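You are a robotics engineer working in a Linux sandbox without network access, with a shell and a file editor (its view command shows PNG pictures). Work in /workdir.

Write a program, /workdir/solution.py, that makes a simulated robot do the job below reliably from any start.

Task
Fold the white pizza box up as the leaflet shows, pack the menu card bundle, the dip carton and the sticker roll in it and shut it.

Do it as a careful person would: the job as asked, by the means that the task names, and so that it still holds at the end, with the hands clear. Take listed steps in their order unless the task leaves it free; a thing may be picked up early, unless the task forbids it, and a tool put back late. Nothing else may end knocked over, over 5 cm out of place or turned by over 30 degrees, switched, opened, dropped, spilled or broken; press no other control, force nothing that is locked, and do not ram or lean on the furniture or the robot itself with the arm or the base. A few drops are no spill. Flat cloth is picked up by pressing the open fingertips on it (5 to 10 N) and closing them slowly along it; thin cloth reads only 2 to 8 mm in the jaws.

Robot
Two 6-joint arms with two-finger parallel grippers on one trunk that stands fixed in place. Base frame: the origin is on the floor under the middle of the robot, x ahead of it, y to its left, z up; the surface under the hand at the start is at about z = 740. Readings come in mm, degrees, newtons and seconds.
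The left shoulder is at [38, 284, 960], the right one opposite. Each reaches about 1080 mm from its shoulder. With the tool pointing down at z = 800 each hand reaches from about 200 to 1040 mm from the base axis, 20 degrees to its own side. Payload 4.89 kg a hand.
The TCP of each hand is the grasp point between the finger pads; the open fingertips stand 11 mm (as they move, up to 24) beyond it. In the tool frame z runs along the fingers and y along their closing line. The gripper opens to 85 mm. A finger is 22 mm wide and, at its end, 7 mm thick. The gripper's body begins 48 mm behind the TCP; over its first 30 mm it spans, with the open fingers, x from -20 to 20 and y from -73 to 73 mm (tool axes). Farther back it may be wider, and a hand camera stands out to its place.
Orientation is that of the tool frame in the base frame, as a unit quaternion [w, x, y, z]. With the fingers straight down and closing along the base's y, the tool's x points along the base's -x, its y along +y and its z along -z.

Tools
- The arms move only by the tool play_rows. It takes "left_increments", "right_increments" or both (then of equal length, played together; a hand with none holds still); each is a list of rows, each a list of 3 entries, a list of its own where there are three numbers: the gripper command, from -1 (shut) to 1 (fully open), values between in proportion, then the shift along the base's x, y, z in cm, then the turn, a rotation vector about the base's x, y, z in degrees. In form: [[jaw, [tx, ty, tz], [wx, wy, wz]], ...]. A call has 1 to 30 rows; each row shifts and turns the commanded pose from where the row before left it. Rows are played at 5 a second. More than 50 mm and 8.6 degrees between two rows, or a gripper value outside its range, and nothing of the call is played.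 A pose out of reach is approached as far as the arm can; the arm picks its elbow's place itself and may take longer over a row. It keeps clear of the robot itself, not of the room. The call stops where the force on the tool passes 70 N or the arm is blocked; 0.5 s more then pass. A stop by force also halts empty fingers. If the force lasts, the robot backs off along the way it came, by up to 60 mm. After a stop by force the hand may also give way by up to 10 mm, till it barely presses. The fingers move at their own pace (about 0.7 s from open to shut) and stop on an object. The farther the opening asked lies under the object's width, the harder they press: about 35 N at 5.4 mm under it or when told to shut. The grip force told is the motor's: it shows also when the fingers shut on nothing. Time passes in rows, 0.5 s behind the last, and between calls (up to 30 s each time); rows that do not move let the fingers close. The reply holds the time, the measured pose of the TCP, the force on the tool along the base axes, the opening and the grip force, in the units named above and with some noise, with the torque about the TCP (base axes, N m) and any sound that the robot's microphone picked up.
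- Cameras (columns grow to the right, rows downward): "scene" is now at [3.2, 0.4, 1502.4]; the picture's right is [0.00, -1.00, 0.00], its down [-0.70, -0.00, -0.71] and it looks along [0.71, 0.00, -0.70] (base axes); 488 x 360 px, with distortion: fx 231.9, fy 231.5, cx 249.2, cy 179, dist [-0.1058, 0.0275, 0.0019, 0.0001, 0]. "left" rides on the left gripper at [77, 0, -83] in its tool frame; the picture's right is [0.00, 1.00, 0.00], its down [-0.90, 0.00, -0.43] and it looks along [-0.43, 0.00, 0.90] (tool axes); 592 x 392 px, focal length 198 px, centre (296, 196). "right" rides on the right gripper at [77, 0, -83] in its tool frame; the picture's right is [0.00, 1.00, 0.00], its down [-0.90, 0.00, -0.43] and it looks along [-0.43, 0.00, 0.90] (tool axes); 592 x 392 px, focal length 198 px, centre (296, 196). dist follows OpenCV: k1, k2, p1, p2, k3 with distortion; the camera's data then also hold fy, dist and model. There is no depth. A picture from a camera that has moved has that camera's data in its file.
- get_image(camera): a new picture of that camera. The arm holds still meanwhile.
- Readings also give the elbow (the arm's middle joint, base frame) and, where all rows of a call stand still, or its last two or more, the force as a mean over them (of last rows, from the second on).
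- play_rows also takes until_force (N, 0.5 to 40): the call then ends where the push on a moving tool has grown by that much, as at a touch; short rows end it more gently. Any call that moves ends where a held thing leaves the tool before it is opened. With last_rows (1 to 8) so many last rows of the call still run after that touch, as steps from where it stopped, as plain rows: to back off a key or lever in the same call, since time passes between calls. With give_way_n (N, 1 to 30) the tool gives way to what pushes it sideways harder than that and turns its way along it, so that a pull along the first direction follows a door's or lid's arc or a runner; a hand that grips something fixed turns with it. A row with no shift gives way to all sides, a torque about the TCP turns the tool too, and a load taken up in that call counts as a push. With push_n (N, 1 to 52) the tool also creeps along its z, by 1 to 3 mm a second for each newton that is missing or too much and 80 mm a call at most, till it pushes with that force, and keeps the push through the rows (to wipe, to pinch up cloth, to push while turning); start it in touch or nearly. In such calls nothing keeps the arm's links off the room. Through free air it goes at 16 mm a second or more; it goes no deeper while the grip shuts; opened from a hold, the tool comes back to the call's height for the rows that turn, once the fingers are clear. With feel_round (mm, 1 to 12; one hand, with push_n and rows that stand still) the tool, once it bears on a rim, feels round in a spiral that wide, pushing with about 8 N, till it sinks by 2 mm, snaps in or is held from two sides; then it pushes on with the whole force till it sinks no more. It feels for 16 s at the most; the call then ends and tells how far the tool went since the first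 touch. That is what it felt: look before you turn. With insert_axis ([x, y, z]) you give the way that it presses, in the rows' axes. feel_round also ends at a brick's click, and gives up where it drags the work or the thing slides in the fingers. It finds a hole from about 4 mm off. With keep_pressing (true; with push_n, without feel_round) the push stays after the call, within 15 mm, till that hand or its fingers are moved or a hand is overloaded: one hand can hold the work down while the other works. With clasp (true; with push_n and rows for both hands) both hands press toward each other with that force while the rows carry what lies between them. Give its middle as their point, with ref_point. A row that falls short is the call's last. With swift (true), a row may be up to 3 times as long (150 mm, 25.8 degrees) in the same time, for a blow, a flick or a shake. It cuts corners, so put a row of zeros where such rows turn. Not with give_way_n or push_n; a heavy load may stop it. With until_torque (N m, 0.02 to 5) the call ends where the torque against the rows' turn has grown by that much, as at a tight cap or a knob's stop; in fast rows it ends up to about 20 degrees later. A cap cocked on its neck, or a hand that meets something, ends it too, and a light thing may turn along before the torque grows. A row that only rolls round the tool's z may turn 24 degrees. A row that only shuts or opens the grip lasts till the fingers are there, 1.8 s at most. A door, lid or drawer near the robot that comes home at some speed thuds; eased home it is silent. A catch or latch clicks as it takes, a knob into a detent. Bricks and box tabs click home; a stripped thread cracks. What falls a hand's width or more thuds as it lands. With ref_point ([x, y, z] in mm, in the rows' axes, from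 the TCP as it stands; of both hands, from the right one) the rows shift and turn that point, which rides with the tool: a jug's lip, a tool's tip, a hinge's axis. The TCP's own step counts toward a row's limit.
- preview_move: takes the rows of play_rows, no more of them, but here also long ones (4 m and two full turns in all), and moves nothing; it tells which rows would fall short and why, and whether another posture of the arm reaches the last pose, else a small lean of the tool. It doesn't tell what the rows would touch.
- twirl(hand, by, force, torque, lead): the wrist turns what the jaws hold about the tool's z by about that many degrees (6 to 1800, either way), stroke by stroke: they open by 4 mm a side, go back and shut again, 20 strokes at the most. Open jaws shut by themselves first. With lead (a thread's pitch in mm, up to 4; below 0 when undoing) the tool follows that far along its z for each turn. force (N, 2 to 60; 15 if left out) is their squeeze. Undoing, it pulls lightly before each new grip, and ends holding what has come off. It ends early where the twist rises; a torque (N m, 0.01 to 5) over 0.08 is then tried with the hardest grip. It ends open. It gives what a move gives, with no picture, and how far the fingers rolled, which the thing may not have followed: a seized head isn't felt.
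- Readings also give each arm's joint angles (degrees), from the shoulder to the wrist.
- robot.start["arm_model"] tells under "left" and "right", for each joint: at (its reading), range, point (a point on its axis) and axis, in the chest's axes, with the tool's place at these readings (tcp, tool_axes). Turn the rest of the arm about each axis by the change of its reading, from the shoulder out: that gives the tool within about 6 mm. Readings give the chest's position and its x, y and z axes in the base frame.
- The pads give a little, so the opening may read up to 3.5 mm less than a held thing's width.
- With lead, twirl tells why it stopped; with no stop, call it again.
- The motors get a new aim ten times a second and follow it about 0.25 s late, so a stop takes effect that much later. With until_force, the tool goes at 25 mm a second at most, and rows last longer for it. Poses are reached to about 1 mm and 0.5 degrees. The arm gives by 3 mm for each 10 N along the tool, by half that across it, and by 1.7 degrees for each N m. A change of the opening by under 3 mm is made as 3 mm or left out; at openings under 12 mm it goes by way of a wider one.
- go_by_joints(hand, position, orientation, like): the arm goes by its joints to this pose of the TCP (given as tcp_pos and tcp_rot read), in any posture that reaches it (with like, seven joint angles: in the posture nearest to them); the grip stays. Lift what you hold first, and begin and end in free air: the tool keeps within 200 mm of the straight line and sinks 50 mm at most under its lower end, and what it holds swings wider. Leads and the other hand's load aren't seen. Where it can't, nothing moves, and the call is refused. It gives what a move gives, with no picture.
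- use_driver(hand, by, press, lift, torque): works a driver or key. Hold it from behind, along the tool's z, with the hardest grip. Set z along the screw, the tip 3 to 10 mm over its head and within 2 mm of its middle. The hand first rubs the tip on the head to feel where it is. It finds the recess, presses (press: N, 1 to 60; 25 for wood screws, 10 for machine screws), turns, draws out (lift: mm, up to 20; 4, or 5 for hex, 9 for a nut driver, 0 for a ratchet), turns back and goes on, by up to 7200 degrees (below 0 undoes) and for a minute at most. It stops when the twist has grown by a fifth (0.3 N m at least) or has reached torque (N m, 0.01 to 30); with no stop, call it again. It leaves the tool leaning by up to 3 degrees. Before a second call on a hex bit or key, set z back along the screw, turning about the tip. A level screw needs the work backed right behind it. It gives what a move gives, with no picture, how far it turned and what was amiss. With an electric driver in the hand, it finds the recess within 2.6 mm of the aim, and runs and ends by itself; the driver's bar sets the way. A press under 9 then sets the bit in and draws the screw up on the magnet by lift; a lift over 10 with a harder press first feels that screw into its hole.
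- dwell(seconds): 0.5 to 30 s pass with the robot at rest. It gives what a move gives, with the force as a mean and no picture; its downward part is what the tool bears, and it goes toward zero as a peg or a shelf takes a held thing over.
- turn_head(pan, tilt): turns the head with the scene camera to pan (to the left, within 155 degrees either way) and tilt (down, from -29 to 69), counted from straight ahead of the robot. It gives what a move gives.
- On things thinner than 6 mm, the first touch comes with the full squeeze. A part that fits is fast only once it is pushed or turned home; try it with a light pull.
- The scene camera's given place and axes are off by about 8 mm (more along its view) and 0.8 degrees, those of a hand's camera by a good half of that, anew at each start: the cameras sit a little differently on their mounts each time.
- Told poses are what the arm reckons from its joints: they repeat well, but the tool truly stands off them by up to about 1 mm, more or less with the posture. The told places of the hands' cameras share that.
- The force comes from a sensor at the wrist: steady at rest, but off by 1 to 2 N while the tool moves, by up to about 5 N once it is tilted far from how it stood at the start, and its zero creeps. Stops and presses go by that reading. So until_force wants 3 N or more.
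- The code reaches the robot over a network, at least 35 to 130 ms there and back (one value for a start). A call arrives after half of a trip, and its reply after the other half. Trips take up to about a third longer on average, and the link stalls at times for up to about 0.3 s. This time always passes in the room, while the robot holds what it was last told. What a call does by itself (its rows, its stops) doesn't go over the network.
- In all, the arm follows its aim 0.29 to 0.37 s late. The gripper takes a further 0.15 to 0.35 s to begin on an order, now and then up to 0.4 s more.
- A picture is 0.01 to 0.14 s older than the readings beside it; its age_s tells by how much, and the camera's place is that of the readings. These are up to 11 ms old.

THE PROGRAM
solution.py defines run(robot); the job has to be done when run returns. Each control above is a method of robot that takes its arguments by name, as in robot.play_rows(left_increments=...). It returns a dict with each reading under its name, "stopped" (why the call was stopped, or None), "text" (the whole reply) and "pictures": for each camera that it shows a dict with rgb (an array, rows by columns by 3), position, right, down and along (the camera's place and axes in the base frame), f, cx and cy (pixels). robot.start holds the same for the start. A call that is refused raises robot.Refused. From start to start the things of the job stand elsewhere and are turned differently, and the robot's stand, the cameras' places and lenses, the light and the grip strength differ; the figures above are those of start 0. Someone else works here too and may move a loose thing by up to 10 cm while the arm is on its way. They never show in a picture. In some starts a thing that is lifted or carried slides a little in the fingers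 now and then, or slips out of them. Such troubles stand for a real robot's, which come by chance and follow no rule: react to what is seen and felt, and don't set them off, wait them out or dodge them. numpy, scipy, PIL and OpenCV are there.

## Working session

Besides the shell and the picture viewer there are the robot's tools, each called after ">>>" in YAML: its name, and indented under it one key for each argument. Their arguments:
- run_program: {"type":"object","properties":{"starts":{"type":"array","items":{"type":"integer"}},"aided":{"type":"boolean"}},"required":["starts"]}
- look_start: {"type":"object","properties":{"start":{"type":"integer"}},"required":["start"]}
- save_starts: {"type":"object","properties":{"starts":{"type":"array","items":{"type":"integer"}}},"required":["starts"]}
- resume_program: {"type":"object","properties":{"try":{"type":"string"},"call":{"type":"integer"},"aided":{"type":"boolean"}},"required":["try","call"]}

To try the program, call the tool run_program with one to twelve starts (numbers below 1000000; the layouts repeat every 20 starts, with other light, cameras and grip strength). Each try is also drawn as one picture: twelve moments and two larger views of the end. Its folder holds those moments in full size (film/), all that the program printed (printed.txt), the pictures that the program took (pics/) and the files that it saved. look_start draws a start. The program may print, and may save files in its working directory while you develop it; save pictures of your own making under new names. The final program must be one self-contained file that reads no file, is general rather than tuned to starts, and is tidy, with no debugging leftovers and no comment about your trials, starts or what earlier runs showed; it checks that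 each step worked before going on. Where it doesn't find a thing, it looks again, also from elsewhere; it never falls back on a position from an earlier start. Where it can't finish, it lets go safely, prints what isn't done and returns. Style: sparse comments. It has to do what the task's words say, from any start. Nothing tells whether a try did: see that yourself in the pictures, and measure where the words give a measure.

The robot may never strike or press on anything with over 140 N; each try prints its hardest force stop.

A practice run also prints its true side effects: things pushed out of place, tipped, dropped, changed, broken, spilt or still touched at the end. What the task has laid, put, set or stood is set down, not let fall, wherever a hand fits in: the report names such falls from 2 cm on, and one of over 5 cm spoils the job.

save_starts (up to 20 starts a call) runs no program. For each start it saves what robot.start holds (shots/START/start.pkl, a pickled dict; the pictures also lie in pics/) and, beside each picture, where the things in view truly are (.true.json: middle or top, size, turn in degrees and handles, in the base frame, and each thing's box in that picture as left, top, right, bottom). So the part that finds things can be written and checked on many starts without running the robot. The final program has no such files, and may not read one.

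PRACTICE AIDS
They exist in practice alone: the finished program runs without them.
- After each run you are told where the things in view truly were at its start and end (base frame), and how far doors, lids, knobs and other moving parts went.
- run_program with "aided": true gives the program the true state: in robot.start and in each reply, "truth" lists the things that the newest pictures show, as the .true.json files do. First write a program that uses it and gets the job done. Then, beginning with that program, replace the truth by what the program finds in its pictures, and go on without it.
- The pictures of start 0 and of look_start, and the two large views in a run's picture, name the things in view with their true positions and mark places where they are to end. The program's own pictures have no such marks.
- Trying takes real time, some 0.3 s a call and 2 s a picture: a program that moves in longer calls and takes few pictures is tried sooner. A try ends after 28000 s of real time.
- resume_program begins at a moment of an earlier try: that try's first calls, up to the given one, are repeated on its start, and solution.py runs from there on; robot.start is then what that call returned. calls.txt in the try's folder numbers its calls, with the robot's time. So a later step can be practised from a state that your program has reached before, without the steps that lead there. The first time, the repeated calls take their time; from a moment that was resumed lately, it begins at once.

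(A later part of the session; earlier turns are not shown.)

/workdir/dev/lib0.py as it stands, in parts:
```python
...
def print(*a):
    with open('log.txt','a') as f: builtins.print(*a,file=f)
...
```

```bash
cd /workdir && sed -n 860,1325p solution.py
```

```text
        beside = self.at((-70, 10, 85), lean(-35, 12), corner=-11 * X)
        self.travel({helper: beside}, 90)
        self.press(helper, (-60, -87, 57), lean(-35, 12), 35, -11 * X, height=90)
        rig.grip(hand, 0)
        rig.grip(hand, 30)
        rig.lift([hand], 55)
        rig.lift([helper], 35)
        rig.move({helper: [beside]})
        self.withdraw(helper)

    def front(self):
        rig, hand, angles = self.rig, self.front_hand, self.box.angles

        def action():
            nonlocal seated
            if angles["front wall"] < 86:
                return self.roll_front_in()
            self.press(hand, (0, -88, 56), UPRIGHT, 40, roll=90)
            rig.wait(1)
            self.withdraw(hand)
            seated = True

        rig.clicks, seated = 0, False
        self.step("the inner wall's tabs have not clicked home", action, [*CHAIN, *WALLS],
                  lambda: angles["front wall"] >= 86 and (rig.clicks >= 2 or seated))
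        angles.update(dict.fromkeys([*CHAIN, "near front ear", "far front ear"], 90))

    def flap(self, top, enough):
        self.fold("flap", self.front_hand, (0, 200), (0, 317.7), Y, 44, top, enough, roll=-90)

    def hold_floor(self):
        self.hold(self.front_hand, (0, -10, 3), lean(-5, -14), 35)

    def lead_lid(self, end, seconds):
        """Pull the lid straight by the flap, stand the back wall up and lay it back to that angle."""
        rig, hand, angles = self.rig, self.lid_hand, self.box.angles
        start, flap = (angles["back wall"], angles["lid"]), angles["flap"]

        def pinch(wall, lid, opening=0, out=0):
            slope = min(wall + lid + max(flap, 52), 125)
            links = ((53, wall), (173.2, wall + lid), (22, slope), (out, wall + lid + flap))
            place = BACK_HINGE + sum(length * rot(X, angle) @ Y for length, angle in links)
            return self.at(place, rot(X, slope - 90) @ lean(-18, 0), opening)

        wide = 34 + np.clip(sum(start) + flap - 125, 0, 50)
        self.travel({hand: pinch(*start, wide, 40)}, self.box.height() + 70)
        rig.move({hand: [pinch(*start, wide)] * 2 + [pinch(*start)] * 6}, step=15)
        if rig.reading[hand + "_width"] < 1:
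            raise Trouble("the flap is not in the jaws")
        rig.move({hand: [pinch(*key) for key in np.linspace(start, (90, 0), 19)]})
        rig.move({hand: [pinch(wall, 0) for wall in np.linspace(85, end, 12)]})
        rig.wait(seconds)
        rig.move({hand: [pinch(end, 0, 34)] * 5 + [pinch(end + 4, 0, 34, 45)]})
        angles.update({"back wall": end + 6, "lid": 0})
        self.withdraw(hand)

    def swing(self):
        def action():
            self.hold_floor()
            self.lead_lid(16, 3)

        self.step("the back wall is not folded", action, LID, lambda: self.box.angles["back wall"] >= 9)

    def lay_lid_flat(self):
        angles = self.box.angles

        def action():
            self.hold_floor()
            self.press(self.lid_hand, (0, 158, 3), lean(0, 18), 15, height=self.box.height() + 70)
            self.rig.wait(10)
            angles.update({"back wall": 0, "lid": 0})
            self.withdraw(self.lid_hand)

        self.step("the lid does not lie flat", action, LID, lambda: angles["back wall"] + angles["lid"] < 5)
        angles.update({"back wall": 0, "lid": 0})

    def back_wall(self):
        """The flap is first turned up just enough to get hold of."""
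        self.flap(68, 26)
        self.swing()

    def wings_and_flap(self):
        """They are folded against the table; then the back wall is raised again."""
        self.lay_lid_flat()
        for word, s in SIDES:
            self.fold(f"{word} wing", self.front_hand, (-45 * s, 220), (82 * s, 225), s * X, 44, 176, 94, aside=50 * Y)
        self.flap(104, 42)
        self.swing()

    def straighten_lid(self):
        """With the lid bent forward, the wings would catch on the back ears."""
        def action():
            self.hold(self.front_hand, (0, 40, 21), lean(0, -40), 35, -6.5 * Y)
            self.lead_lid(55, 6)

        self.step("the lid does not shut", action, LID, lambda: self.box.angles["lid"] < 25, packed=True)

    def push(self, wall, lid, radius, tilt=30, opening=85):
        """Goal that puts the leading finger on the outside of the lid, that far from its crease."""
        place = BACK_HINGE + rot(X, wall) @ (53 * Y + rot(X, lid) @ vec(0, radius, -1.5))
        place[2] = max(place[2], 16 + opening * sind(tilt))
        return self.at(place, lean(0, tilt), opening, -(opening / 2 + 6.5) * Y)

    def raise_lid(self):
        """Push the lid up and over, while the other hand holds the front wall."""
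        rig, hand, holder, angles = self.rig, self.lid_hand, self.front_hand, self.box.angles
        self.hold(holder, (0, -88, 55), lean(0, -45), 25, -6.5 * Y)
        start, bend = angles["back wall"], angles["lid"]
        keys = ((20, 0, 158, 42, 0), (35, 0, 155, 40, 40), (50, 0, 150, 40), (70, 5, 130, 40), (85, 10, 105, 35),
                (90, 20, 85), (90, 35, 78), (90, 50, 78))
        way = [self.push(start - 8, bend, 160, 42, 0)]
        way += [self.push(wall, max(lid, bend), *rest) for wall, lid, *rest in keys if wall > start]
        self.travel({hand: self.push(start - 8, bend, 235, 42, 0)}, self.box.height() + 70)
        rig.move({hand: way}, step=15)
        # Unless it catches, the lid springs back to about here.
        angles.update(zip(LID, (54, 50, 55)))
        if np.linalg.norm(rig.force(hand)) > 25:
            rig.move({hand: way[::-1]}, step=15)
            raise Trouble("the lid has jammed")
        rig.lift([holder], 22)
        rig.move({holder: [self.at((0, -150, 100), lean(0, -45))]}, step=15)
        rig.move({hand: [self.push(90, 60, 78), self.push(90, 67, 82)]}, step=10)

    def tuck_in(self, flap):
        """One hand bends the flap in behind the front wall as the other brings the lid down."""
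        rig, hand, tucker = self.rig, self.lid_hand, self.front_hand

        def corner(lid):
            """One finger on the lid, the other against the back wall."""
            return self.push(90, lid, 81.7 / sind(lid))

        def tuck(lid, angle, radius, gap=0):
            on_flap = rot(X, angle) @ vec(0, radius, -1.5 - gap)
            place = BACK_HINGE + 53 * Z + rot(X, 90 + lid) @ (173.2 * Y + on_flap)
            return self.at(place, lean(0, -40), 0, vec(0, 9.5, 2.5))

        def away(which, y, z):
            return rig.shifted(which, self.box.axes @ vec(0, y, z))

        detour = [tuck(65, flap, 58, 20)] if flap < 40 else []
        rig.move({tucker: detour + [tuck(65, flap, 26, 22), tuck(65, flap, 24, 6)]})
        rig.move({tucker: [tuck(65, a, 24) for a in np.linspace(flap + 10, 118, 9)], hand: [corner(67)]}, step=8)
        down = ((68, 24), (71, 23), (74, 21), (77, 19), (80, 16))
        rig.move({tucker: [tuck(lid, 118, radius) for lid, radius in down],
                  hand: [corner(lid + 1) for lid, _ in down]}, step=12)
        rig.move({tucker: [away(tucker, -12, 4), self.at((0, -130, 100), lean(0, -40))]}, step=10)
        rig.move({hand: [corner(84), corner(87), corner(89)]}, step=8)
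        rig.wait(1)
        rig.move({hand: [away(hand, 8, 10), away(hand, 60, 120)]})

    def shut(self):
        angles = self.box.angles

        def action():
            if angles["lid"] > 25 and angles["back wall"] < 80:
                self.straighten_lid()
            flap = angles["flap"]
            self.raise_lid()
            self.tuck_in(flap)

        self.step("the lid is not shut", action, LID,
                  lambda: angles["back wall"] >= 80 and angles["back wall"] + angles["lid"] >= 173, packed=True)


def cells(points):
    index = np.int32(np.round((points[..., :2] - GRID[0, 0, :2]) / CELL))
    return np.clip(index, 0, np.array(GRID.shape[:2]) - 1)


def area(shapes):
    """Mask on the table's grid of what lies under these convex shapes."""
    mask = np.zeros(GRID.shape[:2], np.uint8)
    for shape in shapes:
        cv2.fillConvexPoly(mask, cv2.convexHull(cells(shape)[:, ::-1].copy()), 1)
    return mask > 0


def distances(mask):
    return CELL * cv2.distanceTransform(np.uint8(~mask), cv2.DIST_L2, 5)


def least(values, points):
    return values[tuple(cells(points).T)].min()


class Packer:
    """Finds the blank and the things, makes room for the folding, and packs."""

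    OVERVIEWS = ((600, 300), (790, 430), (520, 170), (600, 540))
    # What the blank and the fingers take up of the table during the folding.
    ZONE = np.array([(side * x, y, 0) for side in (-1, 1) for x, y in (
        (60, -233), (88, -207), (145, -152), (170, 20), (157, 250), (130, 298), (70, 365), (30, 393))], float)

    def __init__(self, rig):
        self.rig, self.eyes, self.things = rig, Eyes(rig), make_things()
        self.box = self.folder = self.edge = self.fixed = self.target = None

    def overview(self, x, y, height=360, middle=0, roll=0, tilt=0):
        z = TABLE + height
        self.rig.travel({hand: (vec(x, middle + side * y, z), lean(0, side * tilt) @ rot(Z, side * roll) @ DOWN, 0)
                         for hand, side in zip(HANDS, (1, -1))}, z)
        return self.eyes.views(HANDS)

    def survey(self):
        """Find the blank, and by it how the cameras sit on their mounts; then chart the table."""
        eyes = self.eyes
        for place in self.OVERVIEWS:
            views = self.overview(*place)
            if not eyes.find_blank(views):
                continue
            x, y, _ = eyes.box.world(vec(0, 80, 0))
            for height, roll in ((220, 75), (220, -75), (300, 0)):
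                views += self.overview(min(x, 740), 170, height, np.clip(y, -150, 150), roll, 10)
            if eyes.polish(views, reaches=(14, 10, 6, 3, 3), calibrate=True) > 0.8:
                break
        else:
            raise Unfinished("the box's blank is not found")
        self.box, self.folder = eyes.box, Folder(self.rig, eyes, self.make_room)
        views += self.overview(*self.OVERVIEWS[1])
        free = without_specks(chart(views, [view.table for view in views]) > 0.5, 3)
        _, labels, stats, _ = cv2.connectedComponentsWithStats(free)
        beside_blank = np.isin(labels, labels[distances(area(self.box.solids())) < 40])
        tops = beside_blank & (stats[labels, 4] > 600) & (free > 0)
        self.edge = np.percentile(GRID[tops.argmax(axis=0), 0, 0][tops.any(axis=0) & (abs(GRID[0, :, 1]) < 500)], 25)
        eyes.table_edge = self.edge
        for thing in self.things:
            if not eyes.find(thing, views):
                self.search(thing)
        loose = distances(area(self.box.solids() + [thing.solid() for thing in self.things])) < 26
        seen = (chart(views, [view.clear for view in views]) > 0.5) & (GRID[..., 0] > self.edge + 20)
        self.fixed = distances(without_specks(seen & (free == 0) & ~loose, 4) > 0)

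    def search(self, thing):
        if not any(self.eyes.find(thing, self.overview(*place)) for place in self.OVERVIEWS):
            raise Unfinished(f"the {thing.name} is not found")

    def needed(self, target):
        """What the blank covers on its way to the target, and the folding there."""
        now, outline = self.box.pose(), np.vstack([outline for _, outline in PANELS.values()])
        way = [Box(*now + k * (target - now)).world(outline * (0.98, 0.98, 1)) for k in (0.25, 0.5, 0.75)]
        return distances(area(way + [Box(*target).world(self.ZONE)]))

    def stretch(self, pose):
        """How far the front hand has to reach for the far back ear."""
        return np.linalg.norm(Box(*pose).world(vec(132, 131, 0))[:2] - ARM_AXIS[self.folder.front_hand])

    def working_place(self):
        """A pose of the blank, square to the robot and in reach of both hands, with the most room."""
        x0, y0, yaw = self.box.pose()
        nearest, sign = self.edge + 110, self.box.sign
        targets = [vec(x, y, yaw - wrap(yaw, 180)) for y in range(-170, 171, 10)
                   for x in np.unique(np.clip(x0 + np.arange(-55, 60, 15), nearest, max(nearest, 715)))]

        def merit(target):
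            gaps = self.needed(target)
            room = min(least(gaps, thing.solid()) for thing in self.things)
            return (3 * min(self.fixed[gaps == 0].min(), 50) + (20 + 0.3 * min(room, 30)) * (room > 12)
                    - 8 * (target[0] < self.edge + 158) - 4 * max(0, self.stretch(target) - 912)
                    - 0.02 * abs(target[1] + 70 * sign) - 0.03 * abs(target[0] - min(self.edge + 165, 690)))

        return max(targets, key=merit)

    def set_aside(self, thing, gaps):
        radius = np.linalg.norm(thing.size[:2]) / 2
        others = distances(area(self.box.solids() + [t.solid() for t in self.things if t is not thing]))
        room = np.minimum(np.minimum(gaps + 10, others), self.fixed - 20)
        x, y = GRID[..., 0], GRID[..., 1]
        spots = GRID[(room > radius + 35) & (x > self.edge + radius + 30) & (x < 860) & (abs(y) < 600)]
        if not len(spots):
            raise Unfinished(f"the {thing.name} lies in the way")
        self.bring(thing, spots[np.linalg.norm(spots[:, :2] - thing.pose[:2], axis=1).argmin()])

    def drag_spot(self, hand, y, tilt):
        """A place on the blank that the table bears, and a lean with which the hand reaches it."""
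        borne = np.clip(1.3 * (self.edge + 50 - self.box.world(y * Y)[0]), 0, 58)
        for x, back in ((borne, 0), (borne - 55, 0), (borne - 55, 12), (borne - 55, 26)):
            spot = vec(x, y, CARD), lean(-back, tilt)
            if overreach(hand, *self.folder.at(spot[0] + 70 * Z, spot[1])[:2]) < -5:
                break
        return spot

    def drag(self, target):
        """Slide the blank under one fingertip of each hand."""
        rig, box, folder = self.rig, self.box, self.folder
        now = box.pose()
        spots = {folder.front_hand: self.drag_spot(folder.front_hand, -35, -12),
                 folder.lid_hand: self.drag_spot(folder.lid_hand, 260, 15)}

        def goal(hand, share, up):
            box.put(*now + share * (target - now))
            place = folder.at(spots[hand][0] + up * Z, spots[hand][1])
            box.put(*now)
            return place

        press = dict(push_n=10, insert_axis=[0, 0, -1])
        folder.travel({h: goal(h, 0, 12) for h in HANDS})
        rig.move({h: [goal(h, 0, -8)] for h in HANDS}, step=3, until_force=3)
        rig.move({h: [rig.shifted(h)] * 4 for h in HANDS}, **press)
        rig.reckon(HANDS)
        sunk = {h: rig.pose(h)[0][2] - goal(h, 0, 0)[0][2] for h in HANDS}
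        if max(map(abs, sunk.values())) > 9:
            raise Trouble("the blank is not under the hands")
        count = int(max(np.hypot(*(target - now)[:2]) / 12, abs(target - now)[2] / 2.5)) + 3
        rig.move({h: [goal(h, share, sunk[h]) for share in np.linspace(0, 1.08, count)[1:]] for h in HANDS}, **press)
        rig.reckon(HANDS)
        rig.lift(HANDS, 35)
        box.put(*target)

    def make_room(self, exactly=False):
        """Keep the box where both hands can fold it, with nothing in their way."""
        box = self.box
        for _ in range(3 * TRIES):
            for thing in self.things:
                self.eyes.find(thing, self.eyes.latest, 130)
            off = self.target - box.pose()
            astray = max(np.hypot(*off[:2]) / 10, abs(off[2]) / 2.5)
            placed = astray < (1 if exactly else 3) or box.angles["back wall"] > 8
            gaps = self.needed(box.pose() if placed else self.target)
            in_the_way = [thing for thing in self.things if least(gaps, thing.solid()) <= (4 if placed else 12)]
            if in_the_way:
                self.set_aside(in_the_way[0], gaps)
            elif placed:
                return
            else:
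                exactly = True
                try:
                    self.drag(self.target)
                except Trouble:
                    self.rig.let_go()
                self.folder.inspect()
        raise Unfinished("the box does not lie where it can be folded")

    def arrange(self):
        self.target = self.working_place()
        self.folder.inspect()
        self.make_room(exactly=True)

    def obstacles(self, thing):
        return np.vstack([self.box.folded(*RIM[:2])] + [t.solid() for t in self.things if t is not thing])

    def grasp(self, thing, hand):
        """The best TCP position and rotation to take the thing by its width, and their merit."""
        width, obstacles = thing.size[1], self.obstacles(thing)
        parts = np.array([(x, side * y, z) for side in (-1, 1) for x in (-10, 10)
                          for y, z in ((width / 2 + 18, 10), (width / 2 + 24, -10), (70, -45))]
                         + [(x, y, -85) for x in (-54, 60, 97) for y in (-20, 20)])
        options = []
        rolls = thing.pose[2] + thing.symmetry * np.arange(-36, 37)
        for roll in rolls[abs(rolls) < 112]:
            for tilt in (0, 8, 16, 24):
                R = rot(Z, roll) @ lean(-tilt, 0) @ DOWN
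                tips = vec(*thing.pose[:2], thing.level + thing.size[2] - 15 + 11 * sind(tilt))
                p = tips - finger_length(width) * R[:, 2]
                body = p + parts @ R.T
                room = min(np.linalg.norm(body[:, None] - obstacles, axis=2).min(), least(self.fixed, body), 22)
                strain = max(0, overreach(hand, p + 70 * Z, R) + 5)
                options.append((room - 0.03 * abs(roll) - 0.2 * tilt - strain, len(options), p, R, roll))
        return max(options)[2:]

    def take(self, thing, hand):
        """Close in on the thing, look again from just above it and grip it; returns the hand's roll."""
        rig, width = self.rig, thing.size[1]
        for _ in range(TRIES):
            p, R, _ = self.grasp(thing, hand)
            before = thing.pose
            self.folder.travel({hand: (p + 70 * Z, R, 85)}, self.box.height() + 60)
            if not self.eyes.find(thing, self.eyes.views([hand]), 130):
                raise Trouble(f"the {thing.name} is gone")
            if np.hypot(*(thing.pose - before)[:2]) < 12:
                break
        p, R, roll = self.grasp(thing, hand)
        rig.move({hand: [(p + 70 * Z, R, width + 24), (p + 45 * Z, R, width + 24)]}, step=20)
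        if rig.move({hand: [(p, R, width + 24)]}, step=3, until_force=3.5):
            if not thing.fallen:
                raise Trouble("a finger has come down on something")
            rig.lift([hand], 3)
        rig.grip(hand, width - 3)
        if not rig.holding(hand) or rig.reading[hand + "_width"] > width + 7:
            raise Trouble(f"the {thing.name} is not in the jaws")
        thing.level += rig.aim[hand][0][2] - p[2]
        return roll

    def carry(self, thing, hand, spot, turn):
        """Bear the held thing to above the spot, just clear of whatever lies on its way."""
        rig = self.rig
        (p, R, w), start, obstacles = rig.aim[hand], vec(*thing.pose[:2], thing.level), self.obstacles(thing)
        shares = np.linspace(0, 1, int(max(np.linalg.norm(spot - start) / 20, abs(turn) / 8)) + 2)
        way = start + shares[:, None] * (spot - start)
        for point in way:
            near = np.linalg.norm(obstacles[:, :2] - point[:2], axis=1) < np.linalg.norm(thing.size[:2]) / 2 + 36
            point[2] = obstacles[near, 2].max(initial=point[2]) + 14
        goals = [(point + rot(Z, share * turn) @ (p - start), rot(Z, share * turn) @ R, w)
                 for point, share in zip(way, shares)]
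        thing.fallen = True
        rig.move({hand: goals}, step=25, carrying=True)
        thing.pose, thing.level = vec(*spot[:2], thing.pose[2] + turn), spot[2]
        self.set_down(hand, way[-1, 2] - spot[2])
        thing.fallen = False

    def set_down(self, hand, height):
        """Lower what the hand holds by about that much, till it bears, and open."""
        rig = self.rig
        if not rig.move({hand: [rig.shifted(hand, (7 - height) * Z)]}, carrying=True, until_force=4):
            rig.move({hand: [rig.shifted(hand, -22 * Z)]}, step=2, carrying=True, until_force=3)
        if not rig.holding(hand):
            raise Trouble("the thing has slipped out")
        rig.grip(hand, rig.reading[hand + "_width"] + 8)

    def bring(self, thing, spot, yaw=None):
        """One try at moving the thing; it is looked for afterward, wherever it has got to."""
        rig, eyes, folder = self.rig, self.eyes, self.folder
        hand = min(HANDS, key=lambda h: np.linalg.norm(thing.pose[:2] - ARM_AXIS[h]))
        idle, side = other(hand), 1 if hand == folder.lid_hand else -1
        beside = side * min(side * self.box.local(vec(*place[:2], 0))[1] for place in (thing.pose, spot))
        try:
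            folder.travel({idle: folder.viewpoint(idle, beside - 110 * side)}, self.box.height() + 70)
            roll = self.take(thing, hand)
            self.carry(thing, hand, spot, 0 if yaw is None else wrap(yaw, 180) - roll)
        except Trouble:
            rig.reckon([hand])
            if rig.holding(hand):
                self.set_down(hand, max(rig.tip(hand)[2] - TABLE - 15, 7))
            rig.grip(hand, max(rig.aim[hand][2], thing.size[1] + 16))
        rig.lift([hand], 75)
        folder.inspect(LID[:2] * int(thing.fallen))
        if not (eyes.find(thing, eyes.latest, 130) or eyes.find(thing, eyes.latest)):
            self.search(thing)

    def packed(self, thing):
        """Inside, and clear of where the wings and the flap come down."""
        x, y, _ = self.box.local(thing.solid()).T
        return abs(x).max() < 71 and y.min() > -68 and y.max() < 86

    def pack(self):
        for tries_left in range(3 * TRIES, -1, -1):
            seen = [thing for thing in self.things if self.eyes.find(thing, self.eyes.latest, 130)]
            fallen = [thing for thing in self.things if thing.fallen and tries_left]
            todo = fallen + [thing for thing in self.things if thing not in seen or not self.packed(thing)]
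            if not todo:
                return
            self.bring(todo[0], self.box.world(todo[0].slot), self.box.yaw)
        raise Unfinished("not all three things are in the box")


def run(robot):
    rig = Rig(robot)
    packer = Packer(rig)
    undone = ["folding the box", "packing it", "shutting it"]
    try:
        packer.survey()
        packer.arrange()
        folder = packer.folder
        folder.sides()
        folder.ears()
        folder.front()
        folder.back_wall()
        folder.wings_and_flap()
        undone.pop(0)
        packer.pack()
        undone.pop(0)
        folder.shut()
        print("The box is folded, packed and shut.")
    except (Unfinished, Trouble, robot.Refused) as reason:
        with suppress(Trouble, robot.Refused):
            rig.let_go()
        print(f"Stopped: {reason}. Not done: {', '.join(undone)}.")
```

```bash
cd /workdir && tail -42 runs/075_start200/calls.txt | cut -c1-200; echo; grep -il "thud\|held thing" runs/075_start2*/calls.txt; cat > tmp/mont.py <<'EOF'
import glob, os, cv2, numpy as np
tiles=[];ends=[]
for d in sorted(glob.glob('runs/075_start2*')):
    ps=sorted(glob.glob(d+'/pics/*.png'), key=lambda p:int(os.path.basename(p).split('_')[0]))
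    print(d,[os.path.basename(p)[:-4] for p in ps[-16:]])
EOF
python tmp/mont.py
```

```text
354 705.5 s play_rows
355 706.6 s play_rows
356 709.0 s play_rows
357 709.1 s get_image
358 709.2 s get_image
359 711.2 s play_rows
360 714.0 s play_rows
361 714.1 s get_image
362 715.6 s play_rows
363 719.4 s play_rows
364 722.0 s play_rows
365 726.9 s play_rows
366 730.0 s play_rows
367 731.8 s play_rows
368 734.0 s play_rows
369 735.1 s play_rows
370 737.6 s play_rows
371 737.6 s get_image
372 737.7 s get_image
373 739.6 s play_rows
374 741.8 s play_rows
375 744.1 s play_rows
376 745.9 s play_rows
377 747.0 s play_rows
378 747.1 s get_image
379 749.1 s play_rows
380 752.1 s play_rows
381 758.9 s play_rows
382 760.0 s play_rows
383 760.9 s play_rows
384 762.7 s play_rows
385 764.2 s play_rows
386 765.6 s play_rows
387 768.3 s play_rows
388 770.1 s play_rows
389 772.4 s play_rows
390 773.8 s play_rows
391 775.4 s dwell
392 776.9 s play_rows
393 780.6 s play_rows
394 780.6 s get_image
395 780.8 s get_image

runs/075_start200 ['367_right', '370_left', '377_left', '378_right', '381_left', '392_left', '393_right', '396_right', '406_left', '407_right', '410_right', '421_left', '422_right', '428_left', '445_left', '446_right']
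runs/075_start201 ['348_right', '355_left', '369_left', '370_right', '373_left', '384_left', '385_right', '388_right', '399_left', '400_right', '403_right', '414_left', '415_right', '421_left', '438_left', '439_right']
runs/075_start202 ['359_right', '367_left', '380_left', '381_right', '385_left', '395_left', '396_right', '399_right', '410_left', '411_right', '414_right', '425_left', '426_right', '432_left', '449_left', '450_right']
runs/075_start203 ['347_right', '355_left', '368_left', '370_right', '373_left', '383_left', '384_right', '388_right', '398_left', '399_right', '402_right', '413_left', '414_right', '420_left', '437_left', '438_right']
runs/075_start204 ['362_right', '369_left', '383_left', '384_right', '387_left', '399_left', '400_right', '403_right', '414_left', '415_right', '418_right', '428_left', '429_right', '435_left', '452_left', '453_right']
runs/075_start205 ['357_right', '364_right', '378_left', '379_right', '382_left', '393_left', '394_right', '397_right', '408_left', '409_right', '412_right', '423_left', '424_right', '430_right', '447_left', '448_right']
runs/075_start206 ['365_right', '368_left', '379_left', '380_right', '383_right', '395_left', '396_right', '399_right', '405_left', '406_right', '409_right', '420_left', '421_right', '427_right', '444_left', '445_right']
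runs/075_start207 ['343_right', '350_left', '364_left', '365_right', '368_left', '379_left', '380_right', '383_right', '394_left', '395_right', '398_right', '409_left', '410_right', '416_left', '433_left', '434_right']
runs/075_start208 ['366_right', '374_left', '387_left', '388_right', '392_left', '402_left', '403_right', '407_right', '417_left', '418_right', '421_right', '432_left', '433_right', '439_left', '456_left', '457_right']
runs/075_start209 ['372_right', '379_right', '393_left', '394_right', '397_left', '408_left', '409_right', '412_right', '424_left', '425_right', '428_right', '440_left', '441_right', '447_right', '464_left', '465_right']
runs/075_start210 ['356_right', '364_left', '378_left', '379_right', '382_left', '393_left', '394_right', '398_right', '408_left', '409_right', '412_right', '423_left', '424_right', '430_left', '447_left', '448_right']
runs/075_start211 ['362_right', '370_right', '383_left', '384_right', '388_left', '398_left', '399_right', '402_right', '414_left', '415_right', '418_right', '429_left', '430_right', '436_right', '453_left', '454_right']
```

```bash
cd /workdir && cat > tmp/mont.py <<'EOF'
import glob, os, sys, cv2, numpy as np
run=sys.argv[1]
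tiles=[];ends=[]
for d in sorted(glob.glob(f'runs/{run}_start*')):
    ps=sorted(glob.glob(d+'/pics/*.png'), key=lambda p:int(os.path.basename(p).split('_')[0]))
    last=ps[-3]
    hand='left' if 'left' in last else 'right'
    def crop(p):
        im=cv2.imread(p)[0:260,100:492].copy()
        cv2.putText(im,d.split('start')[1]+' '+os.path.basename(p)[:-4],(4,16),0,0.5,(0,255,255),1)
        return im
    front=[p for p in ps[-5:-3] if hand not in os.path.basename(p)][0]
    tiles.append(crop(front))
    ends.append(crop([p for p in ps[-2:] if hand not in os.path.basename(p)][0]))
def grid(t):
    t=t+[t[0]*0]*(-len(t)%4)
    return np.vstack([np.hstack(t[i:i+4]) for i in range(0,len(t),4)])
cv2.imwrite(f'tmp/packed_{run}.png',grid(tiles));cv2.imwrite(f'tmp/ends_{run}.png',grid(ends))
EOF
python tmp/mont.py 075
for d in runs/075_start2*; do python - "$d" <<'EOF'
import sys,glob,os
d=sys.argv[1]
print(d, len(glob.glob(d+'/pics/*.png')), sum('get_image' in l for l in open(d+'/calls.txt')), sum('dwell' in l for l in open(d+'/calls.txt')))
EOF
done
```

```text
runs/075_start200 66 63 15
runs/075_start201 63 60 15
runs/075_start202 66 63 15
runs/075_start203 63 60 15
runs/075_start204 66 63 15
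runs/075_start205 65 62 15
runs/075_start206 66 63 15
runs/075_start207 63 60 15
runs/075_start208 68 65 15
runs/075_start209 74 71 15
runs/075_start210 66 63 15
runs/075_start211 66 63 15
```

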